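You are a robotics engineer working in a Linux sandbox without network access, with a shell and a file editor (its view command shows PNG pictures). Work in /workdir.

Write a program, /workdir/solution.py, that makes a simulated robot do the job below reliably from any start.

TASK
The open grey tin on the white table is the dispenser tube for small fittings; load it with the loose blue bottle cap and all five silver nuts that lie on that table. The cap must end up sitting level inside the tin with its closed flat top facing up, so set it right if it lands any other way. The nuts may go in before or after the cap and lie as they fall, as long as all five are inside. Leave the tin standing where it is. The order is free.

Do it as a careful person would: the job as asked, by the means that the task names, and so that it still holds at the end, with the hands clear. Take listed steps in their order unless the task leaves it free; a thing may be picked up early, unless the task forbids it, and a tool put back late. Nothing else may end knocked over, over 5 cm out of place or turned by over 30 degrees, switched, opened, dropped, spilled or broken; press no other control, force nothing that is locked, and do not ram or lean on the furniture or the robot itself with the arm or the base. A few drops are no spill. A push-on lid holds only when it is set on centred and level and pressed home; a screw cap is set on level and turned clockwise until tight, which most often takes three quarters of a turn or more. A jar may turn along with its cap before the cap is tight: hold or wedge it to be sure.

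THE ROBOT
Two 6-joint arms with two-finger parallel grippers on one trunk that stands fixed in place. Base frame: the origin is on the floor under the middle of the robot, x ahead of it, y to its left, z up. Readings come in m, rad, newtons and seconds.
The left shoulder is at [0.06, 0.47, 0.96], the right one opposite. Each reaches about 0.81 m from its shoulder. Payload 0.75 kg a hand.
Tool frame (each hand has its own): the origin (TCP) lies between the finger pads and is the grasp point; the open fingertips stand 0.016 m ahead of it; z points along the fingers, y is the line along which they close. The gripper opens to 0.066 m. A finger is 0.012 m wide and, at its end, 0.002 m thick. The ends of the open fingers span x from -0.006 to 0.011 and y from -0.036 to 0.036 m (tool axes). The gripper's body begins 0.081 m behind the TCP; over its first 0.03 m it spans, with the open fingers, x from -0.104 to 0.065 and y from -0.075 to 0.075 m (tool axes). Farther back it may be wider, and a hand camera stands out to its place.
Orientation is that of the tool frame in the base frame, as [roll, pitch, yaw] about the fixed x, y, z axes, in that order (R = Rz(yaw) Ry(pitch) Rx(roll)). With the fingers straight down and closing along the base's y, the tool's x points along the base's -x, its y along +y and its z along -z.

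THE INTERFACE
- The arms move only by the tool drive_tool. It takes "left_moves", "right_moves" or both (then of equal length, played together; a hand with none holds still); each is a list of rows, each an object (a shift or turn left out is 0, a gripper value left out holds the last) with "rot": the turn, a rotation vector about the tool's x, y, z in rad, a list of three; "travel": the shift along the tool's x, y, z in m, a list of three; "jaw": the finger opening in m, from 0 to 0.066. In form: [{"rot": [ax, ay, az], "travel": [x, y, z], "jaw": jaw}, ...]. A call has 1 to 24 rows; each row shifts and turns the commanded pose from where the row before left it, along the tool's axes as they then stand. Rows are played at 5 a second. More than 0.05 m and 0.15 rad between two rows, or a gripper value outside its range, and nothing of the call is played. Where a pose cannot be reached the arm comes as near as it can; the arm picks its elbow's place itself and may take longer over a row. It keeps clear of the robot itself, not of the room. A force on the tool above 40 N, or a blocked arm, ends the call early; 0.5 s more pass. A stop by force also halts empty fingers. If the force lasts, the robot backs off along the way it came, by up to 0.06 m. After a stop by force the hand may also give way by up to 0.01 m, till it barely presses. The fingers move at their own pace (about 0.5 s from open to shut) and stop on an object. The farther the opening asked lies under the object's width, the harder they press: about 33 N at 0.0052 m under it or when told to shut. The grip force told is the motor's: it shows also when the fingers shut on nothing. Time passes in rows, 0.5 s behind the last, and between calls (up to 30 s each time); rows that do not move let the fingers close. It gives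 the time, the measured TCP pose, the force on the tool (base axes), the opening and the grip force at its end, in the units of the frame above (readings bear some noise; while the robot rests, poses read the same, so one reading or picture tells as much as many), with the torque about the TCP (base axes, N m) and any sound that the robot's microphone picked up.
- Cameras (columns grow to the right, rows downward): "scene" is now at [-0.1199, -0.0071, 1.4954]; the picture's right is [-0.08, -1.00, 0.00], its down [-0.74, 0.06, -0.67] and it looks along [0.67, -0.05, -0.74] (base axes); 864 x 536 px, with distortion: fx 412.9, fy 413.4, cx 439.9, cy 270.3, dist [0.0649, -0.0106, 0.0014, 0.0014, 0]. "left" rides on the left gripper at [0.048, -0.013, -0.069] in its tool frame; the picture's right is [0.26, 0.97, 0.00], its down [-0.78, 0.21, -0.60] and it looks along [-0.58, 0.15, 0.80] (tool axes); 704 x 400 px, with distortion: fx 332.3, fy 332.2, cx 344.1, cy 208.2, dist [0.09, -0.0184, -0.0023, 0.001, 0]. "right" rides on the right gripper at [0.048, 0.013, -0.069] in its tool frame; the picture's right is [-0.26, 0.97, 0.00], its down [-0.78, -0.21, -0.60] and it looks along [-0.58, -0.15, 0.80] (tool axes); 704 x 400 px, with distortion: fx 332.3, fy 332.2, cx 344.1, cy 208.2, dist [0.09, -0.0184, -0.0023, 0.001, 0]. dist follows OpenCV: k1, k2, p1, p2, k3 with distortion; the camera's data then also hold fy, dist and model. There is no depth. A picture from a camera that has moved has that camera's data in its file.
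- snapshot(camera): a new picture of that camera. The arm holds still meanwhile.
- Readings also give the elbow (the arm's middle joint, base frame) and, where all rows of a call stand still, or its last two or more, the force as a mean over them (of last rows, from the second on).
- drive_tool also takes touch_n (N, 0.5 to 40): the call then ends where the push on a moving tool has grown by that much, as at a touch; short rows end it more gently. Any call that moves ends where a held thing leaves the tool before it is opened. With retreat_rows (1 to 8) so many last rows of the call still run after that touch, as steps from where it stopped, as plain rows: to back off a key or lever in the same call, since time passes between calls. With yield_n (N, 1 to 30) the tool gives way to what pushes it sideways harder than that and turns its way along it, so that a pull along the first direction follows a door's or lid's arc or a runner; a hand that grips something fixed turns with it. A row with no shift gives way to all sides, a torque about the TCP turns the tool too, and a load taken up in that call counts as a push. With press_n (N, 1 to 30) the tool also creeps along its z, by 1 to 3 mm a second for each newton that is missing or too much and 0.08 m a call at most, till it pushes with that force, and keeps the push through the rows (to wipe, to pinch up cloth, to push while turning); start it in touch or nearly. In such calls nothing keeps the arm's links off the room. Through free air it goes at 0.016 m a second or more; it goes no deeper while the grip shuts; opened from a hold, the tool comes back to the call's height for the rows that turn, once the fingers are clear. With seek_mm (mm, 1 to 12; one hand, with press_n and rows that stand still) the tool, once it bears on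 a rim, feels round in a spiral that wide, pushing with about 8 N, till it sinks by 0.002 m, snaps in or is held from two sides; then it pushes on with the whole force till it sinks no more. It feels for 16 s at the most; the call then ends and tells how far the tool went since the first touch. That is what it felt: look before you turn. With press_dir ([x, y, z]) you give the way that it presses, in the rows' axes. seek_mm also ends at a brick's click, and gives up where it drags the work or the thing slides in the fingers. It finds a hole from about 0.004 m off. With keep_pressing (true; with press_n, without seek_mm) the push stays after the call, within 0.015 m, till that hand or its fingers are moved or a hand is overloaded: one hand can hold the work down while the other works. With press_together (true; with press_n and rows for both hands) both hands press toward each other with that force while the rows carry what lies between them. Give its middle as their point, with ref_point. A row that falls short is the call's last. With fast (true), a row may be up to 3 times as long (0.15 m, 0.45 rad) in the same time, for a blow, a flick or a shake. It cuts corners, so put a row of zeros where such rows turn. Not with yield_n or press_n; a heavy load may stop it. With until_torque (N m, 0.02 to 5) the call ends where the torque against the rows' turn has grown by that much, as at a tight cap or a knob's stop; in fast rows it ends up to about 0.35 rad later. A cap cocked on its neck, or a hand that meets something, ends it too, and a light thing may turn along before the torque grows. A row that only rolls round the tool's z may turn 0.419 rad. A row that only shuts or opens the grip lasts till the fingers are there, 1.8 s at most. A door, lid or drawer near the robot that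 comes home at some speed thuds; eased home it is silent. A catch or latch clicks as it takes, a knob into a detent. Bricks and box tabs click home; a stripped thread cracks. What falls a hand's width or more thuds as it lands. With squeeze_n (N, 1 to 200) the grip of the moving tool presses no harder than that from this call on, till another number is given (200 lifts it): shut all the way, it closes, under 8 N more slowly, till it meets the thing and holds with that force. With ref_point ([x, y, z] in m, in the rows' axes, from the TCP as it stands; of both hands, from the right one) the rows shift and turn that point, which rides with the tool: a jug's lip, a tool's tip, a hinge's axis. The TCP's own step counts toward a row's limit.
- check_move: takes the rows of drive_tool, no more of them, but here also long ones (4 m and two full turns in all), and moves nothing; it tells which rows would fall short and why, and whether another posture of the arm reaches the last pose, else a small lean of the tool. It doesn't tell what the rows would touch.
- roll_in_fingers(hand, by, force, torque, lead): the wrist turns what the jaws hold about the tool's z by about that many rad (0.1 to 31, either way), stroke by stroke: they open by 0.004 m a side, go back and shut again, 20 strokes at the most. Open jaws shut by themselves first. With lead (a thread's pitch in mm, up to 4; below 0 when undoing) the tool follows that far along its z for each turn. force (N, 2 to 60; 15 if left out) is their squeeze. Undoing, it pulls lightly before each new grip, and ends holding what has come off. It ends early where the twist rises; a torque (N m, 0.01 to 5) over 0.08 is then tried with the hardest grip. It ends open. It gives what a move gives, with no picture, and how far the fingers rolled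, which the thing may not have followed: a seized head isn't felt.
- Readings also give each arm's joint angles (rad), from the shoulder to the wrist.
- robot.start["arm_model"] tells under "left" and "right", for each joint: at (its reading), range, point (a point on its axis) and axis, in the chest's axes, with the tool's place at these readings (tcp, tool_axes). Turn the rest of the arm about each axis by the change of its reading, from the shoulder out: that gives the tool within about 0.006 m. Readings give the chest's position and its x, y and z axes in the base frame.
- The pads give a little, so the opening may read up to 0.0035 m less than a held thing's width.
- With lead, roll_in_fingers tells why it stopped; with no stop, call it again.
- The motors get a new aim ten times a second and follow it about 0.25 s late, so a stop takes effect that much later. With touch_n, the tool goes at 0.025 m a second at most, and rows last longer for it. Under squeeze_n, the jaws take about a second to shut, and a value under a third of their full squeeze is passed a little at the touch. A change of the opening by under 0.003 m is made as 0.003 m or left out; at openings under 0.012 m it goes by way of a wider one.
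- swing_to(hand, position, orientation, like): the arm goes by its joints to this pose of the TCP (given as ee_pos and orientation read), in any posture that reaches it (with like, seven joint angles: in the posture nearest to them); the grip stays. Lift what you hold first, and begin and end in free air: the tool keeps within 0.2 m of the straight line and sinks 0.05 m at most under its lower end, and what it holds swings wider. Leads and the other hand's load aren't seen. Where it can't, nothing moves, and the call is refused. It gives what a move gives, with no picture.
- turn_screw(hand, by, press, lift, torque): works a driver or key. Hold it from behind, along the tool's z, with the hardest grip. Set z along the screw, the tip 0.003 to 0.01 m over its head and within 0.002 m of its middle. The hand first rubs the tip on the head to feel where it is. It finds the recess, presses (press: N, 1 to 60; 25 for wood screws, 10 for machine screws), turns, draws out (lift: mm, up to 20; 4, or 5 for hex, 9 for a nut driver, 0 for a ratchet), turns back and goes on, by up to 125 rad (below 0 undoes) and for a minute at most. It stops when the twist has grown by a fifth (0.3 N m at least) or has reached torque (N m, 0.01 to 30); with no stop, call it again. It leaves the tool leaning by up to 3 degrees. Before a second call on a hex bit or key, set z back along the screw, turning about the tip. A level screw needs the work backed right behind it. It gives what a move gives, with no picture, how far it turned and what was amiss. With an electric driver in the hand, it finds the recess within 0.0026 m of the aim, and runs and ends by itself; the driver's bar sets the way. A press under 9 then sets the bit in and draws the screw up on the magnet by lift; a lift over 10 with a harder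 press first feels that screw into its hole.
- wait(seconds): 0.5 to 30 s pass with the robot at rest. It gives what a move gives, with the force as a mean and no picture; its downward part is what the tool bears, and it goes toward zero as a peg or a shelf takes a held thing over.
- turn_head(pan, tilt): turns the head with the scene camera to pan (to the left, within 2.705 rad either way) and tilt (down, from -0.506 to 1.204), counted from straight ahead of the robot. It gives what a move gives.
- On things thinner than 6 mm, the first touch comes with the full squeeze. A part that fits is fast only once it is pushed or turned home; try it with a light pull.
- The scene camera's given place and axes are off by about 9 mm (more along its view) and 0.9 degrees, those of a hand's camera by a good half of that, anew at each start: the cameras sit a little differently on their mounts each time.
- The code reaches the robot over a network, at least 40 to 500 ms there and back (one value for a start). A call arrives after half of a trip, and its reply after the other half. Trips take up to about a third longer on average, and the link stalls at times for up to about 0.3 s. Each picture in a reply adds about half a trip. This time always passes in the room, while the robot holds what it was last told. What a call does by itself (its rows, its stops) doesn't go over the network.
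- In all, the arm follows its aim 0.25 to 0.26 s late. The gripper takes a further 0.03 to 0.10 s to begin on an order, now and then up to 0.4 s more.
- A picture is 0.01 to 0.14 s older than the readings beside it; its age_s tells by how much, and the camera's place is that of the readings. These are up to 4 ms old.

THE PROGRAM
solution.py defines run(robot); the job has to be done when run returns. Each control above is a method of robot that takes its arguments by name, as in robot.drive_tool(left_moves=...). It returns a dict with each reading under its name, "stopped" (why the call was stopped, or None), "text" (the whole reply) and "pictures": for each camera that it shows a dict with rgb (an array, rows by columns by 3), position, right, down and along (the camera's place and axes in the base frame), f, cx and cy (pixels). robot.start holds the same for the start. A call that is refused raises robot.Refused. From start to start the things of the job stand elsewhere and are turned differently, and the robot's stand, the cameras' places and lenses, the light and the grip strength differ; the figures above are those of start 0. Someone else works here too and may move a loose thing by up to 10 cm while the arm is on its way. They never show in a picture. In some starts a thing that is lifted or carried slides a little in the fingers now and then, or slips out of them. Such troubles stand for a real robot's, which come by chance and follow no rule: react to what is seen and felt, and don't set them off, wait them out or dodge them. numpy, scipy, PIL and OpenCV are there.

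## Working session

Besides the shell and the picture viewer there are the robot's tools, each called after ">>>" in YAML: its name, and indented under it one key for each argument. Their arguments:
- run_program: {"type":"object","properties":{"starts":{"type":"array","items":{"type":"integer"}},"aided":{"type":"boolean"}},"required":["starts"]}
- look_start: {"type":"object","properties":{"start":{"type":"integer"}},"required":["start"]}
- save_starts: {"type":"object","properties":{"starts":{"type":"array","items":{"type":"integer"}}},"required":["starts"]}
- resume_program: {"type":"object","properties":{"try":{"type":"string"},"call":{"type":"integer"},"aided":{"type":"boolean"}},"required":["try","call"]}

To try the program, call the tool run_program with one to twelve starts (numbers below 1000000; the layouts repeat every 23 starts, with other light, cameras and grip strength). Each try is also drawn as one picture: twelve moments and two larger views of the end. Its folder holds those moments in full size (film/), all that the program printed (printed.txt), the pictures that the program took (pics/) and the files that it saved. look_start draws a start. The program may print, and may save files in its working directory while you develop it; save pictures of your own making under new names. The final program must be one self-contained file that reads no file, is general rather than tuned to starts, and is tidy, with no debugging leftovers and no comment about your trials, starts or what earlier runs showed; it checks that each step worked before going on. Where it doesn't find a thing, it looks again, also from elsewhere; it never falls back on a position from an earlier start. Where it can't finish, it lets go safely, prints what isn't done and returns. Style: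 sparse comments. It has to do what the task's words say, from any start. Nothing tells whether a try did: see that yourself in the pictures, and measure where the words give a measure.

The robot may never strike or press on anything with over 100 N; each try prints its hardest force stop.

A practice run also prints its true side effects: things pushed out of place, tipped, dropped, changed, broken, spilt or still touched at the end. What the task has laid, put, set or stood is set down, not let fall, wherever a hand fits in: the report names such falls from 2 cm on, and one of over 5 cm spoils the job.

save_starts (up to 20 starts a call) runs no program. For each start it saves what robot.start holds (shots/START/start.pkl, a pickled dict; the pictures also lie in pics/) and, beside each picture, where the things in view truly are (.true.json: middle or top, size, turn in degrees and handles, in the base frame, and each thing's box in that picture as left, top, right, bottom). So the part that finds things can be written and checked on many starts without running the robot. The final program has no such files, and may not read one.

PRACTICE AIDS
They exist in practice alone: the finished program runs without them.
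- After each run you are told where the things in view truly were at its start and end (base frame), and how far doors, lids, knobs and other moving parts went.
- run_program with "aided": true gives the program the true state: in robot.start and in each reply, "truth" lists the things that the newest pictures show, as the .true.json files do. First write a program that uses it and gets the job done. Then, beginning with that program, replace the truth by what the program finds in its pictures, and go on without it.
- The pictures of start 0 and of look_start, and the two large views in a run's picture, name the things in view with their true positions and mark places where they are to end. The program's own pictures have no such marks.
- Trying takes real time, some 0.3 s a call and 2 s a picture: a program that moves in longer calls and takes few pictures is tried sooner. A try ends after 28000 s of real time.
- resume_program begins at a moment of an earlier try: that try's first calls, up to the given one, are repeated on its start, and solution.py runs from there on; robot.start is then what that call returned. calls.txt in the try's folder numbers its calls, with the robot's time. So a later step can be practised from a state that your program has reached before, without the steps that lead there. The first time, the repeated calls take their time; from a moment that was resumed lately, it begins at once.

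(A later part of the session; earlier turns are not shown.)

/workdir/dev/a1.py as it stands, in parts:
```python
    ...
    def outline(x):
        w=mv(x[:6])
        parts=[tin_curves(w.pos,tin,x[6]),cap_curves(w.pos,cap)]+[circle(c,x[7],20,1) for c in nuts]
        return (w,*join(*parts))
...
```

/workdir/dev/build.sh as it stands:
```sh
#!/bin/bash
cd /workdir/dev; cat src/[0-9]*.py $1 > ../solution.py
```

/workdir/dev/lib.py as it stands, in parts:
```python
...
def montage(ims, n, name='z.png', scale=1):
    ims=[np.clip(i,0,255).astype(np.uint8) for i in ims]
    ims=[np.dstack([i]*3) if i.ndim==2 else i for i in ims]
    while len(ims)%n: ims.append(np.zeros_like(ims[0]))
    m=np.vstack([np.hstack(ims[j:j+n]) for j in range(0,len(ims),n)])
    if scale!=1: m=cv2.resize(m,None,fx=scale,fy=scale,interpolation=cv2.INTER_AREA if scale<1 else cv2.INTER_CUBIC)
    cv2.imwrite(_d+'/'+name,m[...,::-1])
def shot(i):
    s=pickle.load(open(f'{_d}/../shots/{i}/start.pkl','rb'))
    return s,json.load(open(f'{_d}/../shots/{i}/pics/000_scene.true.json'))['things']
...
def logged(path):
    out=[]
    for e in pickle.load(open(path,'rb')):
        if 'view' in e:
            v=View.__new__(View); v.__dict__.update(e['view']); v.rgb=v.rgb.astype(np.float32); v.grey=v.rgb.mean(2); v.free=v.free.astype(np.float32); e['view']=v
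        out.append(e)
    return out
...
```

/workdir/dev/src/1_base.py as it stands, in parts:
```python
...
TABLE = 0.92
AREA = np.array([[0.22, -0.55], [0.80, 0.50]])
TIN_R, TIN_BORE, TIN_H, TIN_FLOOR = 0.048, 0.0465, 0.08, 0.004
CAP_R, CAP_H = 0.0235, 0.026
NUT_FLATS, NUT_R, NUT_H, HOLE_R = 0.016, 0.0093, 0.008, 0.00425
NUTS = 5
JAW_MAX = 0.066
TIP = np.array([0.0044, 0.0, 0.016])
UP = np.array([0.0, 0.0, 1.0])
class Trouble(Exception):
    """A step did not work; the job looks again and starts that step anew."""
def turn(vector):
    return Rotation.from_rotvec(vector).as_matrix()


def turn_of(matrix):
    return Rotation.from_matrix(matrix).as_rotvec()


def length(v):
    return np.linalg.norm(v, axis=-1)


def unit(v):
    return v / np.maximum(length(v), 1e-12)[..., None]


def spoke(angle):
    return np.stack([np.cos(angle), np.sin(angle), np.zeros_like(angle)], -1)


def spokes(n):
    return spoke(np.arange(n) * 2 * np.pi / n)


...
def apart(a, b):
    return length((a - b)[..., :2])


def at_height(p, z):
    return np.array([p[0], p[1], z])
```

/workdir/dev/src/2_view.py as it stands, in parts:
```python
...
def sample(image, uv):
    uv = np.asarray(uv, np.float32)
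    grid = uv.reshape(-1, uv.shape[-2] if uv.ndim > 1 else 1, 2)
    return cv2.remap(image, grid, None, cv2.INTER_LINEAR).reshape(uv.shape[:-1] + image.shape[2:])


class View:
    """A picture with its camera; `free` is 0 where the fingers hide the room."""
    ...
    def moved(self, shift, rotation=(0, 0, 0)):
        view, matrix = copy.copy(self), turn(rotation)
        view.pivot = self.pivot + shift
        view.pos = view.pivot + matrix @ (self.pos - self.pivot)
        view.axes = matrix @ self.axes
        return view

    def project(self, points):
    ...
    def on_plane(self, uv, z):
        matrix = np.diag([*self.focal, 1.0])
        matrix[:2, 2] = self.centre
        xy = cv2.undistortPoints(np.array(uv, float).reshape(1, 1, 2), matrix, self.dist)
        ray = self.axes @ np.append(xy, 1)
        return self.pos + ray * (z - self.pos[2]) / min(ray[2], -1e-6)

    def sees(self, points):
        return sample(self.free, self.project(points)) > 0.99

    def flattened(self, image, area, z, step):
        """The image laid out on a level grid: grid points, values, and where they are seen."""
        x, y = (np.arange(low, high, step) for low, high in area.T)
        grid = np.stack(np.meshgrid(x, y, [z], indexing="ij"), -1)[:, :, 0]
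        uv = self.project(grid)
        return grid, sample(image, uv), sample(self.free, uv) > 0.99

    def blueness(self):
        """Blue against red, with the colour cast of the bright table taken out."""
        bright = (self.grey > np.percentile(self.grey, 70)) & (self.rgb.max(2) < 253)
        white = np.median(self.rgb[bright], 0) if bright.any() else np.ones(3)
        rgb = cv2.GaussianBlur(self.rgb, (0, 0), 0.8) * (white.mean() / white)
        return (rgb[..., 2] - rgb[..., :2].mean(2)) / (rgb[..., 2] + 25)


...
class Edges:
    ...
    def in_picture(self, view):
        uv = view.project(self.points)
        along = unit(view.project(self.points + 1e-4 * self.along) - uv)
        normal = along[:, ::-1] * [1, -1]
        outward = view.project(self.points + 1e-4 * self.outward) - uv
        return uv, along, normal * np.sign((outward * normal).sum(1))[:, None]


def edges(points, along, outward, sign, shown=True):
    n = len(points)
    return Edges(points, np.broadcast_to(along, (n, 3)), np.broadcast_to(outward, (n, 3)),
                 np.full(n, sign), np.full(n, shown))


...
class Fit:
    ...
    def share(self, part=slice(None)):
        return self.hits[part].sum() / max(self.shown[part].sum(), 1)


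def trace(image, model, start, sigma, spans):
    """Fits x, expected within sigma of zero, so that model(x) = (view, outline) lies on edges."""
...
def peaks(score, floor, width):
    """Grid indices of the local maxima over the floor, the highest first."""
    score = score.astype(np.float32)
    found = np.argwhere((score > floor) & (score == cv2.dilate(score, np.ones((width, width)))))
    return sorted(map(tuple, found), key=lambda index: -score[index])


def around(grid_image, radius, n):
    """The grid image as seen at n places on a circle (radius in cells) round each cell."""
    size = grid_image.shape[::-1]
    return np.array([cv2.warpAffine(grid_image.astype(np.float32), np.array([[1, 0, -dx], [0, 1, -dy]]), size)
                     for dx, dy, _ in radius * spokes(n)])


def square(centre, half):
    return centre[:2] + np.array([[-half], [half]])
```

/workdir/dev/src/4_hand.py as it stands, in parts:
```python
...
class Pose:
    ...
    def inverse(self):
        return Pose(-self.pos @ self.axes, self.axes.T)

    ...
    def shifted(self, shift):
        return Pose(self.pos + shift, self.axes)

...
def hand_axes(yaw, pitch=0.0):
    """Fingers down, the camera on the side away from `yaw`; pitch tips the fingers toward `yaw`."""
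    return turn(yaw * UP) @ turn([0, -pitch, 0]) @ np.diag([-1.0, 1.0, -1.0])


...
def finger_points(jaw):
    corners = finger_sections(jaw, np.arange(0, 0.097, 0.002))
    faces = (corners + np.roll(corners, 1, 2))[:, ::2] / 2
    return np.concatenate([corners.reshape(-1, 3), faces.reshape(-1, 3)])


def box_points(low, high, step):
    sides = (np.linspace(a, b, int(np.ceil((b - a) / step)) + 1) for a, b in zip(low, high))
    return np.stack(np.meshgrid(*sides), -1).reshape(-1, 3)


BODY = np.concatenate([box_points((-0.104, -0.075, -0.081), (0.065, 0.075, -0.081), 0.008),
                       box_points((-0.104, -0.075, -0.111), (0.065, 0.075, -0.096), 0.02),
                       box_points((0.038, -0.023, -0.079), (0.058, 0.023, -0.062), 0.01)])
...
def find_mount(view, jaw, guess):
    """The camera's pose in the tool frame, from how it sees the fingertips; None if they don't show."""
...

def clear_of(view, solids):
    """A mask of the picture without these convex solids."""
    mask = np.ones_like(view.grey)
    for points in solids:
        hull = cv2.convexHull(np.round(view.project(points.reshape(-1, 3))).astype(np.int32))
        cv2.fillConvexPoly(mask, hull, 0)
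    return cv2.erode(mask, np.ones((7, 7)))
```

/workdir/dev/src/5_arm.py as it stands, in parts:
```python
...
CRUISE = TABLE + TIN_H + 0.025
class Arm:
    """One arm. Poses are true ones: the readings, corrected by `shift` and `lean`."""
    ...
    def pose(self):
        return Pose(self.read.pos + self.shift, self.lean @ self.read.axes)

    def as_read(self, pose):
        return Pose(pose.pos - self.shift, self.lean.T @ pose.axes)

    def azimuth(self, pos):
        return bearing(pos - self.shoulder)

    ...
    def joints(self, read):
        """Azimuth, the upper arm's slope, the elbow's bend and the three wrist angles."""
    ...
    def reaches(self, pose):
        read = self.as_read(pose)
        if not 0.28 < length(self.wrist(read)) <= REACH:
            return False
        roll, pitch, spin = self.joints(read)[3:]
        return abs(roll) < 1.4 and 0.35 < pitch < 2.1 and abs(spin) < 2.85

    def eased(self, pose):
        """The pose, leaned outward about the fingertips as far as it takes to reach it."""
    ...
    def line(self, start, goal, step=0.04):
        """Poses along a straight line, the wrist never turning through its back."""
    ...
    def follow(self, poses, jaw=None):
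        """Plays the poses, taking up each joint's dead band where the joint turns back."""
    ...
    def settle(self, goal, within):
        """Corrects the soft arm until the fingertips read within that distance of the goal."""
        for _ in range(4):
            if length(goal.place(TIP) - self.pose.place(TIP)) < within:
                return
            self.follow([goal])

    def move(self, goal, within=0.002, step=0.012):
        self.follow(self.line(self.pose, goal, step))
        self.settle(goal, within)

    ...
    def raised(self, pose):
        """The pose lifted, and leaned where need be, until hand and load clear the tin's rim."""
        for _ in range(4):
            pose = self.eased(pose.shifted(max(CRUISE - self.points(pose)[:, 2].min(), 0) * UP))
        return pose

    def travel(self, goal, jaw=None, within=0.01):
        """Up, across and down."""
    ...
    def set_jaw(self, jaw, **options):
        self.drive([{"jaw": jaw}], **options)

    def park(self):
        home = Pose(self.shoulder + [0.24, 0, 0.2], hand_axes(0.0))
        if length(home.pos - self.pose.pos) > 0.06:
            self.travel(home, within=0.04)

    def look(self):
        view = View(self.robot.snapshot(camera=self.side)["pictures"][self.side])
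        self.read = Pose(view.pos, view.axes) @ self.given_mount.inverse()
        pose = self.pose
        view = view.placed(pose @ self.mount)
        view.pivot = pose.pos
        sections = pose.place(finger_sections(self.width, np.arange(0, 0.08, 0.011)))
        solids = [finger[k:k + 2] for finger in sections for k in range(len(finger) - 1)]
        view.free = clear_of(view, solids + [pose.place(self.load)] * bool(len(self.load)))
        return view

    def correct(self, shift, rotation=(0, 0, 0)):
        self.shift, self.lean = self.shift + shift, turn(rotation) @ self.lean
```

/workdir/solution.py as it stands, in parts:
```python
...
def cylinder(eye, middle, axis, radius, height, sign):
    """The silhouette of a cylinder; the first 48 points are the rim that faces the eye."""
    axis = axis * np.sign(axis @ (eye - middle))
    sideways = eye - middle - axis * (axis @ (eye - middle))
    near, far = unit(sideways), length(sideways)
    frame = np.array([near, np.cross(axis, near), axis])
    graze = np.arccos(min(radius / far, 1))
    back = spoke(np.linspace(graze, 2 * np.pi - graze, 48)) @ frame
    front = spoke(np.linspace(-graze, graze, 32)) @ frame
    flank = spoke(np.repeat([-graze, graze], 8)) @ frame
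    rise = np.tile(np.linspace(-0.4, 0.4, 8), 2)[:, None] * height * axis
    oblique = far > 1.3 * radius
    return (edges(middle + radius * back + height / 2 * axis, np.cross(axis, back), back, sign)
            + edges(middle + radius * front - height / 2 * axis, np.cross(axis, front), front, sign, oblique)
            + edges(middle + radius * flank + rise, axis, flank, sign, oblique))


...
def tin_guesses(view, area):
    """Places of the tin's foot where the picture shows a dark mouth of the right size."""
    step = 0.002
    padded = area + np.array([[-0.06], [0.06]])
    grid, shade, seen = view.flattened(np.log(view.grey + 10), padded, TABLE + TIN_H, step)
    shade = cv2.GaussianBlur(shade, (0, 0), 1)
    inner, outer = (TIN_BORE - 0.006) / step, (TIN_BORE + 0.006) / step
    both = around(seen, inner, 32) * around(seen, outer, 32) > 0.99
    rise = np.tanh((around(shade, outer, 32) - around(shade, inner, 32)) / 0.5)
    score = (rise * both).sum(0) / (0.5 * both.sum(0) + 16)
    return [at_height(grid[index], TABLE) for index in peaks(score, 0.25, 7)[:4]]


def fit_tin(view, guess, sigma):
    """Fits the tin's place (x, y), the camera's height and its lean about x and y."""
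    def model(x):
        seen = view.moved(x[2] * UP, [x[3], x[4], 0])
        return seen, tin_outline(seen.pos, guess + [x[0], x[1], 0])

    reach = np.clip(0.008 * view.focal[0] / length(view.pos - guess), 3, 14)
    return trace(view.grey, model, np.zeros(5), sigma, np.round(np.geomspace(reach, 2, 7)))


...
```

View /workdir/dev/z.png

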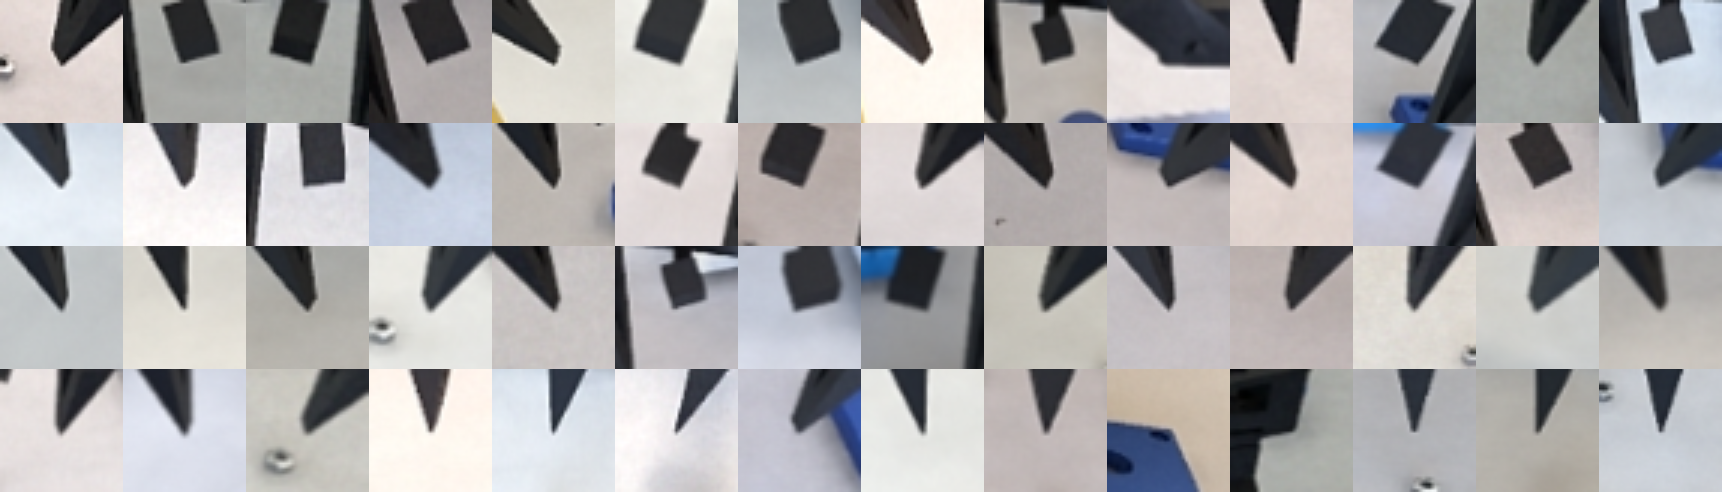

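```bash
cd /workdir/dev; cat > src/3_find.py <<'E'
# ---------------------------------------------------------------- finding things

def disc_points(radius, height):
    return np.concatenate([radius * spokes(24) + z * UP for z in (-height / 2, 0, height / 2)])


@dataclass(eq=False)
class Thing:
    """The cap or a nut. `lie` is "flat", "side" or "upturned", or None before a close look.

    `yaw` points across a flat nut's flats, or along the axis of a thing on its side.
    """
    kind: str
    pos: np.ndarray
    lie: str = None
    yaw: float = 0.0
    score: float = 0.0

    @property
    def size(self):
        return (CAP_R, CAP_H) if self.kind == "cap" else (NUT_R, NUT_H)

    @property
    def axes(self):
        return turn(self.yaw * UP) @ turn([0, np.pi / 2 * (self.lie == "side"), 0])

    def points(self):
        return self.pos + disc_points(*self.size) @ self.axes.T


def cylinder(eye, middle, axis, radius, height, sign):
    """The silhouette of a cylinder; the first 48 points are the rim that faces the eye."""
    axis = axis * np.sign(axis @ (eye - middle))
    sideways = eye - middle - axis * (axis @ (eye - middle))
    near, far = unit(sideways), length(sideways)
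    frame = np.array([near, np.cross(axis, near), axis])
    graze = np.arccos(min(radius / far, 1))
    back = spoke(np.linspace(graze, 2 * np.pi - graze, 48)) @ frame
    front = spoke(np.linspace(-graze, graze, 32)) @ frame
    flank = spoke(np.repeat([-graze, graze], 8)) @ frame
    rise = np.tile(np.linspace(-0.4, 0.4, 8), 2)[:, None] * height * axis
    oblique = far > 1.3 * radius
    return (edges(middle + radius * back + height / 2 * axis, np.cross(axis, back), back + axis, sign)
            + edges(middle + radius * front - height / 2 * axis, np.cross(axis, front), front - axis, sign, oblique)
            + edges(middle + radius * flank + rise, axis, flank, sign, oblique))


def ring(middle, radius, n, sign):
    return edges(middle + radius * spokes(n), np.cross(UP, spokes(n)), spokes(n), sign)


RIM = slice(0, 96)


def tin_outline(eye, foot):
    wall = cylinder(eye, foot + TIN_H / 2 * UP, UP, TIN_R, TIN_H, 0)
    wall.shown[:48] = False
    return ring(foot + TIN_H * UP, TIN_BORE, RIM.stop, 1) + wall


def tin_guesses(view, area):
    """Places of the tin's foot where the picture shows a dark mouth of the right size."""
    step = 0.002
    padded = area + np.array([[-0.06], [0.06]])
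    grid, shade, seen = view.flattened(np.log(view.grey + 10), padded, TABLE + TIN_H, step)
    shade = cv2.GaussianBlur(shade, (0, 0), 1)
    inner, outer = (TIN_BORE - 0.006) / step, (TIN_BORE + 0.006) / step
    both = around(seen, inner, 32) * around(seen, outer, 32) > 0.99
    rise = np.tanh((around(shade, outer, 32) - around(shade, inner, 32)) / 0.5)
    score = (rise * both).sum(0) / (0.5 * both.sum(0) + 16)
    return [at_height(grid[index], TABLE) for index in peaks(score, 0.2, 7)[:3]]


def fit_tin(view, guess, sigma):
    """Fits the tin's place (x, y), the camera's height and its lean about x and y."""
    def model(x):
        seen = view.moved(x[2] * UP, [x[3], x[4], 0])
        return seen, tin_outline(seen.pos, guess + [x[0], x[1], 0])

    reach = np.clip(0.008 * view.focal[0] / length(view.pos - guess), 3, 14)
    return trace(view.grey, model, np.zeros(5), sigma, np.round(np.geomspace(reach, 2, 7)))


def find_tin(view, area, sigma):
    """The tin's foot with the camera's errors of height and lean, or None."""
    fits = [(guess, fit_tin(view, guess, sigma)) for guess in tin_guesses(view, area)]
    fits = [(guess, fit) for guess, fit in fits if fit.share(RIM) > 0.72 and fit.hits[RIM].sum() >= 20]
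    if not fits:
        return None
    guess, fit = max(fits, key=lambda pair: pair[1].hits.sum())
    return guess + [*fit.x[:2], 0], fit.x[2], np.append(fit.x[3:], 0)


def fit_range(view, image, guess, outline, start, spans):
    """Fits a thing's place, its turn about the vertical and the camera's height error to outline(eye, place, turn)."""
    slant = (view.pos - guess) / (view.pos - guess)[2] - UP

    def placed(x):
        return view.moved(x[2] * UP), guess + [x[0], x[1], 0] - x[2] * slant

    def model(x):
        seen, place = placed(x)
        return seen, outline(seen.pos, place, x[3])

    fit = trace(image, model, start, [0.003, 0.003, 0.005, 0.2], spans)
    return fit, *placed(fit.x)


def cap_overlap(view, blob, cap):
    """Moves the cap's silhouette onto the blob and tells how well the two cover each other."""
    middle = np.argwhere(blob).mean(0)[::-1]
    for _ in range(3):
        shape = (1 - hull_mask(view, [cap.points()])) * view.free > 0
        if not shape.any():
            return 0.0
        overlap = (shape & blob).sum() / (shape | blob).sum()
        cap.pos = view.on_plane(view.project(cap.pos) + middle - np.argwhere(shape).mean(0)[::-1], cap.pos[2])
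    return overlap


def find_cap(view, floor=TABLE, lies=("flat", "side")):
    """The cap and the camera's height error, or None."""
    blue = view.blueness()
    count, labels, stats, centres = cv2.connectedComponentsWithStats(((blue > 0.27) * view.free).astype(np.uint8))
    caps = []
    for label in range(1, count):
        pos = view.on_plane(centres[label], floor + CAP_H / 2)
        size = stats[label, cv2.CC_STAT_AREA] * (length(pos - view.pos) / view.focal[0] / CAP_R) ** 2 / np.pi
        if not (0.2 < size < 2.5 and within(pos, AREA)):
            continue
        for lie in lies:
            height, yaws = (CAP_R, np.radians(np.arange(0, 180, 15))) if lie == "side" else (CAP_H / 2, [0.0])
            for yaw in yaws:
                cap = Thing("cap", view.on_plane(centres[label], floor + height), lie, yaw)
                cap.score = cap_overlap(view, labels == label, cap)
                caps.append(cap)
    cap = max(caps, key=lambda c: c.score, default=None)
    if cap is None or cap.score < 0.65:
        return None
    reach = np.clip(0.003 * view.focal[0] / length(view.pos - cap.pos), 2, 10)
    fit, seen, cap.pos = fit_range(
        view, 150 * blue, cap.pos,
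        lambda eye, place, spin: cylinder(eye, place, turn(spin * UP) @ cap.axes[:, 2], CAP_R, CAP_H, -1),
        np.zeros(4), np.round(np.geomspace(reach, 2, 4)))
    cap.yaw, cap.fit = cap.yaw + fit.x[3], fit.share()
    return cap, fit.x[2]


def nut_spots(view, area):
    """Nut-sized busy patches with bare table round them, the likeliest first."""
    step = 0.001
    grid, shade, seen = view.flattened(np.log(view.grey + 20), area, TABLE + NUT_H / 2, step)
    _, blue, _ = view.flattened(view.blueness(), area, TABLE + NUT_H / 2, step)
    seen = cv2.erode(seen.astype(np.float32), np.ones((7, 7)))
    if not seen.any():
        return []
    soft = cv2.GaussianBlur(shade, (0, 0), 1.2)
    dx, dy = np.gradient(soft) * (seen * (abs(blue) < 0.2))
    xx, xy, yy = (cv2.GaussianBlur(d, (0, 0), 4.5) for d in (dx * dx, dx * dy, dy * dy))
    busy = np.sqrt(np.maximum((xx + yy) / 2 - np.hypot((xx - yy) / 2, xy), 0))
    table = np.percentile(shade[seen > 0], 75)
    spots = []
    for index in peaks(busy * seen, 0.02, 17):
        collar = np.array(index[::-1]) + 0.018 / step * spokes(24)[:, :2]
        collar = collar[sample(seen, collar) > 0.99]
        if len(collar) < 10:
            continue
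        ground = np.median(sample(soft, collar))
        bare = np.mean((abs(sample(soft, collar) - ground) < 0.2) & (abs(sample(blue, collar)) < 0.13))
        strength = busy[index] - np.median(sample(busy, collar))
        if ground > table - 0.5 and bare > 0.5 and strength > 0.02:
            spots.append(Thing("nut", grid[index], score=strength * bare ** 3))
    return sorted(spots, key=lambda spot: -spot.score)


def find_nut(view, guess, reach):
    """A flat nut within reach of the guess, known by its hole, and the camera's height error, or None."""
    image = 60 * np.log(view.grey + 20)
    top = at_height(guess, TABLE + NUT_H)
    scale = view.focal[0] / length(top - view.pos)
    slope = np.dstack(np.gradient(cv2.GaussianBlur(image, (0, 0), max(0.7, 0.0004 * scale)))[::-1])
    shifts = box_points((-reach, -reach, 0), (reach, reach, 0), 0.0005)
    uv, along, normal = ring(top, HOLE_R, 32, 1).in_picture(view)
    g = sample(slope, uv + (view.project(top + shifts) - view.project(top))[:, None])
    match = np.tanh(((g * normal).sum(2) - abs((g * along).sum(2))) * scale / 12000).mean(1)
    top = top + shifts[match.argmax()]

    def hole(eye, place, spin):
        return ring(place, HOLE_R, 32, 1)

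    rough, _, _ = fit_range(view, image, top, hole, np.zeros(4), (3, 2.5))
    light = 150 * (view.grey / np.percentile(view.grey, 85)) ** 2.2
    fit, seen, top = fit_range(view, light, top, hole, rough.x, (2, 2))
    # The top face shows a stripe toward the middle of each flat.
    angles = np.arange(120) * 2 * np.pi / 120
    face = sample(image, seen.project(top + np.linspace(0.0055, 0.0072, 5)[:, None, None] * spoke(angles))).mean(0)
    beat = (abs(face - (np.roll(face, 4) + np.roll(face, -4)) / 2) * np.exp(6j * angles)).mean()
    nut = Thing("nut", top - NUT_H / 2 * UP, "flat", np.angle(beat) / 6, match.max())
    nut.fit, nut.beat = rough.hits.mean(), abs(beat)
    return nut, fit.x[2]


E
python - <<'E'
p='/workdir/dev/src/4_hand.py'; s=open(p).read()
i=s.index('def clear_of'); s=s[:i]
i=s.index('def box_points'); j=s.index('BODY = ')
box=s[i:j]; s=s[:i]+s[j:]
open(p,'w').write(s)
p='/workdir/dev/src/1_base.py'; s=open(p).read()
s+=box+'''def square(centre, half):
    return centre[:2] + np.array([[-half], [half]])


def within(pos, area):
    return bool(np.all((area[0] <= pos[:2]) & (pos[:2] <= area[1])))


'''
open(p,'w').write(s)
p='/workdir/dev/src/2_view.py'; s=open(p).read()
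i=s.index('def square'); s=s[:i]+'''def hull_mask(view, solids):
    """A mask of the picture that is 0 on these convex solids."""
    mask = np.ones_like(view.grey)
    for points in solids:
        hull = cv2.convexHull(np.round(view.project(points.reshape(-1, 3))).astype(np.int32))
        cv2.fillConvexPoly(mask, hull, 0)
    return mask


'''
s=s.replace('''    def sees(self, points):''','''    def without(self, solids):
        return self.masked(hull_mask(self, solids))

    def through(self, opening):
        return self.masked(1 - hull_mask(self, [opening]))

    def masked(self, mask):
        view = copy.copy(self)
        view.free = self.free * cv2.erode(mask, np.ones((5, 5)))
        return view

    def sees(self, points):''')
open(p,'w').write(s)
p='/workdir/dev/src/5_arm.py'; s=open(p).read()
s=s.replace('''        view.free = clear_of(view, solids + [pose.place(self.load)] * bool(len(self.load)))
        return view
''','''        return view.without(solids + [pose.place(self.load)] * bool(len(self.load)))
''')
open(p,'w').write(s)
E
cat > t10.py <<'E'
from lib import *
import time
for i in range(40):
    s,T=shot(i); v=View(s['pictures']['scene'])
    foot,dz,_=find_tin(v,AREA,[.01,.01,.015,.003,.003]); v=v.moved(dz*UP)
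    tin=[o for o in T if o['name']=='spares tin'][0]['centre']; cap=[o for o in T if o['name']=='cap']
    v=v.without([foot+TIN_H/2*UP+disc_points(TIN_R,TIN_H)])
    t=time.time(); r=find_cap(v); t=time.time()-t
    print(i,r and ((r[0].pos-cap[0]['centre']-at_height(foot-tin,0))*1000,r[0].lie,'%.2f %.2f'%(r[0].score,r[0].fit)),'%.1f'%t)
pos=[];neg=[];ims=[]
for st in (1,2,4,5,13,16):
  L=logged(f'../runs/008_start{st}/log.pkl'); T=shot(st)[1]
  nuts=np.array([o['centre'] for o in T if o['name']=='nut']); tin=[o for o in T if o['name']=='spares tin'][0]['centre']
  for e in L:
    if e['tag']!='far': continue
    v=e['view'].without([tin+disc_points(TIN_R,TIN_H)])
    r=find_cap(v)
    cap=[o for o in T if o['name']=='cap'][0]['centre']
    if r: print(st,e['truth']['name'],(r[0].pos-cap)*1000,r[0].lie,'%.2f %.2f dz %.1f'%(r[0].score,r[0].fit,r[1]*1000))
    for sp in nut_spots(v,square(np.array(e['truth']['centre']),0.15)):
        n,dz=find_nut(v,sp.pos,0.006); f=[sp.score,n.score,n.fit,n.beat,length(n.pos-v.pos)]
        if apart(n.pos,nuts).min()<0.02: pos.append(f)
        else:
            neg.append(f); m=int(0.03*332/f[-1])*2+1
            ims.append(cv2.resize(cv2.getRectSubPix(v.rgb.astype(np.uint8),(m,m),tuple(v.project(sp.pos))),(120,120)))
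np.set_printoptions(precision=2)
print(len(pos),np.percentile(pos,[0,2,10,50,90,100],axis=0)); print(np.array(neg)); montage(ims,12)
E
python t10.py
```

```text
0 (array([-13. ,   0.2,  10.5]), 'side', '0.87 0.68') 0.1
1 (array([-9.2, -1.4, 10.5]), 'side', '0.86 0.75') 0.1
2 (array([-19. ,  -3.3,  10.5]), 'side', '0.89 0.89') 0.1
3 (array([-15.1,  -1.5,  10.5]), 'side', '0.83 0.84') 0.2
4 (array([-14.8,  -0.3,  10.5]), 'side', '0.85 0.70') 0.1
5 (array([-9.6, -1.4, 10.5]), 'side', '0.85 0.69') 0.1
6 (array([-13. ,  -2.6,  10.5]), 'side', '0.87 0.72') 0.1
7 (array([-9.9,  1. , 10.5]), 'side', '0.89 0.74') 0.1
8 (array([-13.3,  -0.9,  10.5]), 'side', '0.87 0.83') 0.1
9 (array([-10.8,  -0.3,  10.5]), 'side', '0.84 0.78') 0.1
10 (array([-14.2,  -2.9,  10.5]), 'side', '0.87 0.52') 0.1
11 (array([-11.4,  -4.2,  10.5]), 'side', '0.83 0.71') 0.1
12 (array([-12.6,  -1.3,  10.5]), 'side', '0.87 0.70') 0.1
13 (array([-13.3,  -3. ,  10.5]), 'side', '0.87 0.64') 0.1
14 (array([-13.8,  -5.2,  10.5]), 'side', '0.86 0.61') 0.1
15 (array([-9.8, -1.3, 10.5]), 'side', '0.86 0.71') 0.1
16 (array([-10.9,  -1.3,  10.5]), 'side', '0.89 0.71') 0.3
17 (array([-13.1,  -2.5,  10.5]), 'side', '0.84 0.73') 0.2
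18 (array([-13.2,  -2.8,  10.5]), 'side', '0.88 0.66') 0.1
19 (array([-9.5, -2.8, 10.5]), 'side', '0.86 0.71') 0.2
20 (array([-13.5,  -1. ,  10.5]), 'side', '0.85 0.82') 0.1
21 (array([-11.8,  -3.3,  10.5]), 'side', '0.86 0.71') 0.2
22 (array([-10.2,  -3.8,  10.5]), 'side', '0.85 0.75') 0.1
23 (array([-12.3,  -1.9,  10.5]), 'side', '0.82 0.85') 0.2
24 (array([-11. ,  -1.5,  10.5]), 'side', '0.90 0.67') 0.1
25 (array([-17.8,  -5.2,  10.5]), 'side', '0.88 0.91') 0.1
26 (array([-10.8,  -2.2,  10.5]), 'side', '0.83 0.82') 0.1
27 (array([-11.3,  -0.7,  10.5]), 'side', '0.84 0.73') 0.1
28 (array([-14.7,  -4.5,  10.5]), 'side', '0.82 0.70') 0.1
29 (array([-12.4,  -1. ,  10.5]), 'side', '0.87 0.68') 0.1
30 (array([-12.2,  -3.4,  10.5]), 'side', '0.87 0.68') 0.2
31 (array([6.8, 2.4, 0. ]), 'flat', '0.90 1.00') 0.1
32 (array([-11.4,  -2.4,  10.5]), 'side', '0.86 0.76') 0.1
33 (array([-11.9,  -2.2,  10.5]), 'side', '0.86 0.73') 0.1
34 (array([-4.1, -1.9, 10.5]), 'side', '0.85 0.69') 0.1
35 (array([-11.1,  -0.7,  10.5]), 'side', '0.85 0.76') 0.1
36 (array([-14.3,  -4.2,  10.5]), 'side', '0.87 0.58') 0.1
37 (array([-11.2,  -5.1,  10.5]), 'side', '0.87 0.72') 0.1
38 (array([-12.3,  -3.5,  10.5]), 'side', '0.85 0.76') 0.2
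39 (array([-11.3,  -0.5,  10.5]), 'side', '0.85 0.78') 0.2
1 cap [1.  3.2 0. ] flat 0.93 1.00 dz 0.3
1 nut [1.9 1.  0. ] flat 0.90 1.00 dz 4.9
1 nut [1.1 2.1 0. ] flat 0.92 0.99 dz 4.2
1 nut [  88.8 -560.7   10.5] side 0.92 0.39 dz 0.5
2 cap [-0.3  0.3  0. ] flat 0.93 0.96 dz 1.7
2 nut [-8.4  8.9 10.5] side 0.67 0.37 dz 2.7
2 nut [ 111.8 -487.8   10.5] side 0.76 0.39 dz 2.0
2 nut [  85.7 -529.1   10.5] side 0.88 0.94 dz -1.3
2 nut [  90.1 -496.6   10.5] side 0.80 0.40 dz 1.9
4 cap [-0.   1.7  0. ] flat 0.92 0.98 dz 0.4
4 nut [2.8 4.9 0. ] flat 0.91 1.00 dz 5.0
5 cap [-1.5 -1.   0. ] flat 0.95 0.93 dz 1.8
5 nut [-2.4 -1.8  0. ] flat 0.93 1.00 dz 1.1
5 nut [-2.3 -6.3  0. ] flat 0.95 1.00 dz 0.7
13 cap [-5.2 -5.8  0. ] flat 0.94 1.00 dz -7.8
13 nut [-12.2   1.5  10.5] side 0.69 0.35 dz -1.8
13 nut [-2.8  0.8  0. ] flat 0.88 1.00 dz -5.9
16 cap [ 1.5 -0.7  0. ] flat 0.93 1.00 dz 2.1
59 [[ 0.02  0.08  0.25  0.34  0.19]
 [ 0.02  0.65  0.57  0.35  0.19]
 [ 0.05  0.91  1.    0.43  0.2 ]
 [ 0.11  0.99  1.    0.88  0.21]
 [ 0.13  1.    1.    1.43  0.26]
 [ 0.14  1.    1.   10.11  0.29]]
[[0.02 0.38 0.5  0.01 0.2 ]
 [0.1  0.99 1.   0.75 0.22]
 [0.02 0.32 0.5  0.02 0.23]
 [0.01 0.21 0.41 0.79 0.22]
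 [0.03 0.45 0.75 0.02 0.21]
 [0.01 0.2  0.44 0.12 0.23]
 [0.03 0.43 0.5  0.02 0.22]
 [0.   0.25 0.38 0.33 0.24]
 [0.01 0.19 0.22 0.99 0.21]
 [0.02 0.19 0.25 2.82 0.2 ]
 [0.13 0.99 1.   0.73 0.21]
 [0.03 0.37 0.47 0.02 0.21]
 [0.01 0.22 0.41 0.11 0.23]
 [0.02 0.16 0.25 9.87 0.2 ]
 [0.01 0.12 0.19 3.27 0.2 ]]
```

View /workdir/dev/z.png

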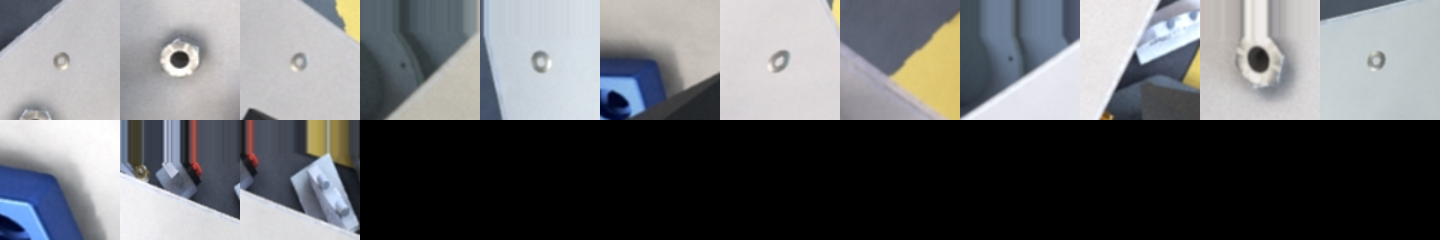

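```bash
cd /workdir/dev; python - <<'E'
p='src/3_find.py'; s=open(p).read()
s=s.replace('''def find_cap(view, floor=TABLE, lies=("flat", "side")):
    """The cap and the camera's height error, or None."""''','''def find_cap(view, area, floor=TABLE, lies=("flat", "side")):
    """The cap and the camera's height error, or None."""''').replace("within(pos, AREA)","within(pos, area)")
s=s.replace('''    cap.yaw, cap.fit = cap.yaw + fit.x[3], fit.share()
    return cap, fit.x[2]
''','''    cap.yaw += fit.x[3]
    return (cap, fit.x[2]) if fit.share() > 0.6 and fit.hits.sum() > 20 else None
''')
s=s.replace('''    nut = Thing("nut", top - NUT_H / 2 * UP, "flat", np.angle(beat) / 6, match.max())
    nut.fit, nut.beat = rough.hits.mean(), abs(beat)
    return nut, fit.x[2]
''','''    if match.max() < 0.5 or rough.hits.mean() < 0.55 or abs(beat) < 0.12:
        return None
    return Thing("nut", top - NUT_H / 2 * UP, "flat", np.angle(beat) / 6, match.max()), fit.x[2]
''')
open(p,'w').write(s)
E
cat > src/6_plan.py <<'E'
# ---------------------------------------------------------------- planning

CAP_GRIP = 0.008
TWISTS = np.array([0, -0.6, 0.6, -1.2, 1.2, -1.8, 1.8, -2.3, 2.3, -2.75, 2.75])


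def gap_to(points, foot, radius, height):
    """The points' least distance from a cylinder that stands on its foot."""
    side, over = apart(points, foot) - radius, points[:, 2] - foot[2] - height
    return np.where((side > 0) & (over > 0), np.hypot(side, over), np.maximum(side, over)).min()


def leaning(arm, target, lean, twist):
    """Fingers leaning away from the arm's shoulder, and twisted about their own length."""
    return hand_axes(arm.azimuth(target), lean) @ turn(-twist * UP)


def cheapest(options):
    return min(options, key=lambda option: option[0], default=(np.inf, None))


def vantage(arm, target, distance, slant=0.0, tin=None):
    """A pose from which the camera sees the target between the fingertips, at about that slant."""
    options = []
    for twist in TWISTS:
        for lean in np.radians(np.arange(-25, 46, 5)):
            axes = leaning(arm, target, lean, twist)
            ray = axes @ unit(TIP - arm.mount.pos)
            pose = Pose(target - distance * ray - axes @ arm.mount.pos, axes)
            farther = max(CRUISE - arm.points(pose)[:, 2].min(), 0) / max(-ray[2], 0.1)
            pose = pose.shifted(-farther * ray)
            sight = target - np.linspace(0, 0.2, 40)[:, None] * ray
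            hidden = tin is not None and gap_to(sight, tin, TIN_R, TIN_H) < 0.02
            if arm.reaches(pose):
                options.append((abs(np.arccos(-ray[2]) - slant) + 0.2 * abs(twist) + 2 * farther + hidden, pose))
    return cheapest(options)[1]


def way_in(arm, tin, axes, jaw, load, floor):
    """How low the load gets in the tin, and the poses that sink it there, centred in the mouth."""
    cloud, body = np.concatenate([finger_points(jaw), load]) @ axes.T, BODY @ axes.T
    lowest, path = cloud[:, 2].min(), []
    for level in np.arange(TIN_H - 0.004, floor - 1e-6, -0.001):
        z = TABLE + level - lowest
        inside = cloud[cloud[:, 2] + z < TABLE + TIN_H + 0.001, :2]
        centre, radius = cv2.minEnclosingCircle(1000 * inside.astype(np.float32))
        pose = Pose(at_height(tin[:2] - np.array(centre) / 1000, z), axes)
        if radius / 1000 > TIN_BORE - 0.0025 or gap_to(body + pose.pos, tin, TIN_R, TIN_H) < 0.005:
            break
        if not path and not arm.reaches(pose):
            break
        path.append(pose)
    path = path[::-8][::-1]
    if not path or not all(map(arm.reaches, path)):
        return np.inf, None
    return path[-1].pos[2] + lowest - TABLE, path


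def delivery(arm, tin, kind, load, pitch):
    """The cheapest way into the tin. The cap keeps the pitch it was taken with, so that it goes in level."""
    options = []
    if kind == "cap":
        for twist in TWISTS:
            axes = hand_axes(arm.azimuth(tin) + twist, pitch)
            height, path = way_in(arm, tin, axes, 2 * CAP_R + 0.004, load, TIN_FLOOR)
            options.append((height + 0.001 * abs(twist), path))
    else:
        for lean in np.radians(np.arange(0, 51, 2.5)):
            height, path = way_in(arm, tin, leaning(arm, tin, lean, 0), NUT_FLATS + 0.008, load, NUT_DROP)
            options.append((height + 0.001 * lean, path))
            if path:
                break
    return cheapest(options)


@dataclass
class Grasp:
    """A way to take a thing: the fingertips go to `offset` from its middle, opened by `jaw`."""
    axes: np.ndarray
    pitch: float
    offset: np.ndarray
    jaw: float
    width: float

    def pose(self, thing):
        return Pose(thing.pos + self.offset - self.axes @ TIP, self.axes)

    def load(self, thing):
        return self.pose(thing).inverse().place(thing.points())


def grasps_of(arm, thing):
    for pitch in np.radians(np.arange(-40, 46, 5)):
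        if thing.kind == "nut":
            rise = 0.005 * abs(np.sin(pitch)) + 0.0005 - NUT_H / 2
            for yaw in thing.yaw + np.radians(np.arange(30, 360, 60)):
                yield Grasp(hand_axes(yaw, pitch), pitch, rise * UP, 0.034, NUT_FLATS)
        else:
            for twist in TWISTS:
                axes = hand_axes(arm.azimuth(thing.pos) + twist, pitch)
                yield Grasp(axes, pitch, (CAP_H / 2 - CAP_GRIP) * UP, JAW_MAX, 2 * CAP_R)


def clearance(pose, jaw, tin, others):
    """How far the hand keeps from the tin, the table and the other things on its last stretch."""
    fingers, body = pose.place(finger_points(jaw)), pose.place(BODY)
    hand = np.concatenate([fingers, body])
    hand = np.concatenate([hand - d * pose.axes[:, 2] for d in (0, APPROACH / 2, APPROACH)])
    gaps = [gap_to(hand, tin, TIN_R, TIN_H) - 0.002, body[:, 2].min() - TABLE - 0.008]
    for other in others:
        radius, height = other.size
        gaps.append(gap_to(hand, at_height(other.pos, TABLE), radius, 2 * radius if other.lie == "side" else height))
    return min(gaps)


def grasp_options(arm, thing, tin, others):
    """Grasps within reach and clear of everything else, each with a cost."""
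    options = []
    for grasp in grasps_of(arm, thing):
        pose = grasp.pose(thing)
        if not (arm.reaches(pose) and arm.reaches(pose.back(APPROACH))):
            continue
        gap = clearance(pose, grasp.jaw, tin, others)
        if gap > 0.002:
            twist = arm.joints(arm.as_read(pose))[5]
            options.append((abs(grasp.pitch) + 0.08 * abs(twist) + 60 * max(0.012 - gap, 0), grasp))
    return options


E
cat > src/7_job.py <<'E'
# ---------------------------------------------------------------- the job

class Job:
    def __init__(self, robot):
        self.robot = robot
        self.arms = [Arm(robot, "left"), Arm(robot, "right")]
        self.tin = self.cap = None
        self.nuts = []
        self.cap_seated = False
        self.loaded = 0

    def tin_points(self):
        return self.tin + TIN_H / 2 * UP + disc_points(TIN_R, TIN_H)

    def others(self, thing):
        return [other for other in [self.cap, *self.nuts] if other is not None and other is not thing]

    def survey(self):
        """Maps the table with the head camera."""
        for arm in self.arms:
            arm.park()
        view = View(self.robot.snapshot(camera="scene")["pictures"]["scene"])
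        found = find_tin(view, AREA, [0.01, 0.01, 0.012, 0.003, 0.003])
        if not found:
            raise Trouble("the tin is not in sight")
        foot, height, _ = found
        self.tin = foot if self.tin is None else self.tin
        view = view.moved(at_height(self.tin - foot, height)).without([self.tin_points()])
        if not self.cap_seated:
            found = find_cap(view, AREA, lies=["flat"])
            self.cap = found and Thing("cap", found[0].pos)
        self.nuts = nut_spots(view, AREA)[:NUTS - self.loaded + 2]
        note('survey', self.tin, self.cap, [(n.pos[:2], round(n.score, 3)) for n in self.nuts])

    def use(self, arm):
        """Clears the other arm away and, the first time, calibrates this one on its fingers and the tin."""
        for other in self.arms:
            if other is not arm:
                other.park()
        if arm.calibrated:
            return
        arm.travel(vantage(arm, self.tin + TIN_H / 2 * UP, 0.24, slant=0.7), JAW_MAX)
        mount = find_mount(arm.look(), arm.width, arm.given_mount)
        if mount is None:
            raise Trouble("the fingertips don't show")
        arm.mount = mount
        found = find_tin(arm.look(), square(self.tin, 0.07), [0.02, 0.02, 0.015, 0.06, 0.06])
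        if not found:
            raise Trouble("the tin is not where it stood")
        foot, height, lean = found
        arm.correct(at_height(self.tin - foot, height), lean)
        arm.calibrated = True
        note('calibrated', arm.side, arm.shift * 1000, np.degrees(turn_of(arm.lean)))

    def inspect(self, arm, place):
        """Looks at a place on the table and brings the map up to date with what shows there."""
        self.use(arm)
        arm.travel(vantage(arm, place, 0.2, tin=self.tin), JAW_MAX)
        view = arm.look().without([self.tin_points()])
        area = square(place, 0.13)
        found = [find_nut(view, spot.pos, 0.006) for spot in nut_spots(view, area)]
        nuts = [nut for nut, _ in filter(None, found)]
        self.nuts = nuts + [old for old in self.nuts if apart(old.pos, place) > 0.02
                            and all(apart(old.pos, nut.pos) > 0.025 for nut in nuts)]
        if not self.cap_seated:
            found = find_cap(view, area)
            if found or (self.cap and apart(self.cap.pos, place) < 0.02):
                self.cap = found and found[0]
        note('inspect', arm.side, place, [n.pos[:2] for n in nuts], self.cap)

    def plan(self, arm, thing):
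        """The cost of loading a thing with this arm, and the grasp for it."""
        options, heights = [], {}
        for cost, grasp in grasp_options(arm, thing, self.tin, self.others(thing)):
            pitch = grasp.pitch if thing.kind == "cap" else None
            if pitch not in heights:
                heights[pitch] = delivery(arm, self.tin, thing.kind, grasp.load(thing), pitch)[0]
            options.append((cost + 40 * heights[pitch], grasp))
        return cheapest(options)

    def refine(self, arm, thing):
        view = arm.look().without([self.tin_points()])
        if thing.kind == "cap":
            found = find_cap(view, square(thing.pos, 0.015), lies=[thing.lie])
        else:
            found = find_nut(view, thing.pos, 0.012)
        if not found:
            raise Trouble(f"the {thing.kind} is not where it lay")
        note('  refine', (found[0].pos - thing.pos) * 1000, 'dz %.1f' % (found[1] * 1000), '%.2f' % found[0].score)
        thing.pos = found[0].pos
        arm.correct(found[1] * UP)

    def pick(self, arm, thing, grasp):
        arm.travel(grasp.pose(thing).back(APPROACH), grasp.jaw, within=0.004)
        for gap in (0.018, 0.0):
            self.refine(arm, thing)
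            arm.move(grasp.pose(thing).back(gap))
        note('  at', (arm.pose.place(TIP) - grasp.pose(thing).place(TIP)) * 1000)
        arm.set_jaw(0.0, squeeze_n=CAP_SQUEEZE if thing.kind == "cap" else 200)
        note('  grip', arm.width)
        if not -0.005 < arm.width - grasp.width < 0.004:
            raise Trouble(f"the grip missed the {thing.kind}")
        arm.load = arm.pose.inverse().place(thing.points())

    def deliver(self, arm, thing, grasp):
        height, path = delivery(arm, self.tin, thing.kind, arm.load, grasp.pitch)
        note('  deliver', arm.side, 'height %.0f' % (height * 1000), 'lean %.0f' % np.degrees(np.arccos(-path[0].axes[2, 2])))
        arm.travel(arm.eased(path[0].shifted(0.02 * UP)), within=0.004)
        found = find_tin(arm.look(), square(self.tin, 0.02), [0.005, 0.005, 0.004, 0.005, 0.005])
        if found:
            foot, height, _ = found
            note('  tin', (foot - self.tin) * 1000, 'dz %.1f' % (height * 1000))
            arm.correct(at_height(self.tin - foot, height))
        else:
            note('  NO TIN')
        arm.follow(arm.line(arm.pose, path[0], 0.012) + path[1:-1])
        arm.settle(path[-2], 0.002)
        arm.move(path[-1])
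        note('  at', (arm.pose.place(TIP) - path[-1].place(TIP)) * 1000, arm.width)
        arm.look()
        if arm.width < grasp.width - 0.006:
            raise Trouble(f"the {thing.kind} slipped")
        arm.set_jaw(grasp.width + (0.004 if thing.kind == "cap" else 0.008))
        arm.load = np.zeros((0, 3))
        arm.look()
        arm.set_jaw(0.01)
        arm.move(arm.raised(arm.pose), within=0.02)

    def load(self, thing):
        arm = min(self.arms, key=lambda arm: self.plan(arm, thing)[0] + apart(arm.shoulder, thing.pos))
        self.inspect(arm, thing.pos)
        near = [t for t in [self.cap, *self.nuts] if t and t.kind == thing.kind and t.lie and apart(t.pos, thing.pos) < 0.03]
        if not near:
            return
        thing = min(near, key=lambda t: apart(t.pos, thing.pos))
        cost, grasp = self.plan(arm, thing)
        if grasp is None or cost == np.inf:
            raise Trouble("no grasp")
        note(' pick', arm.side, thing.kind, thing.pos, 'pitch %.0f cost %.2f' % (np.degrees(grasp.pitch), cost))
        self.pick(arm, thing, grasp)
        if thing.kind == "cap":
            self.cap = None
        else:
            self.nuts.remove(thing)
        self.deliver(arm, thing, grasp)
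        if thing.kind == "cap":
            self.cap_seated = True
            arm.travel(vantage(arm, self.tin + 0.05 * UP, 0.18), JAW_MAX)
            view = arm.look().through(self.tin + TIN_H * UP + TIN_BORE * spokes(48))
            note('  in tin', find_cap(view, square(self.tin, 0.05), TABLE + TIN_FLOOR))
        else:
            self.loaded += 1

    def work(self):
        for _ in range(14):
            try:
                if self.tin is None or (not self.cap_seated and not self.cap) or (self.loaded < NUTS and not self.nuts):
                    self.survey()
                elif not self.cap_seated:
                    self.load(self.cap)
                elif self.loaded < NUTS:
                    self.load(max(self.nuts, key=lambda nut: nut.score))
                else:
                    break
            except Trouble as trouble:
                note('TROUBLE', trouble)
                for arm in self.arms:
                    arm.load = np.zeros((0, 3))
                self.nuts = []
                self.cap = None
        for arm in self.arms:
            arm.park()


def run(robot):
    Job(robot).work()
E
sed -i 's/^CAP_GRIP = 0.008/APPROACH = 0.045\nCAP_GRIP, CAP_SQUEEZE = 0.008, 20\nNUT_DROP = TIN_FLOOR + CAP_H + 0.011/' src/6_plan.py
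cat > drv_log.py <<'E'


import pickle, traceback, sys
LOG = []
np.set_printoptions(precision=3, suppress=True, linewidth=250)
def note(*a):
    with open('log.txt', 'a') as f: print(*a, file=f)
_look = Arm.look
def look(arm):
    v = _look(arm); w = copy.copy(v); w.rgb = v.rgb.astype(np.uint8); w.grey = None; w.free = v.free.astype(np.uint8)
    f = sys._getframe(1); job = f.f_locals.get('self')
    LOG.append(dict(tag=f.f_code.co_name, side=arm.side, view=vars(w), pose=vars(arm.pose), width=arm.width, mount=vars(arm.mount),
                    load=arm.load, tin=getattr(job, 'tin', None), truth=TRUTH[0], thing=vars(f.f_locals['thing']).copy() if 'thing' in f.f_locals else None))
    return v
Arm.look = look
TRUTH = [None]
class Spy:
    def __init__(s, robot): s._r = robot; s.start = robot.start; s.Refused = robot.Refused; s.n = 0
    def __getattr__(s, name):
        def call(**k):
            r = getattr(s._r, name)(**k); s.n += 1
            if name == 'snapshot': TRUTH[0] = r.get('truth')
            if r.get('stopped'): note('   [call %d] stopped:' % s.n, r['stopped'])
            if name == 'drive_tool' and 'sound' in r['text'].lower(): note('   [call %d]' % s.n, [l for l in r['text'].split('\n') if 'sound' in l.lower()])
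            return r
        return call
_run = run
def run(robot):
    try: _run(Spy(robot))
    finally: pickle.dump(LOG, open('log.pkl', 'wb'))
E
./build.sh drv_log.py
```

```text
(no output)
```

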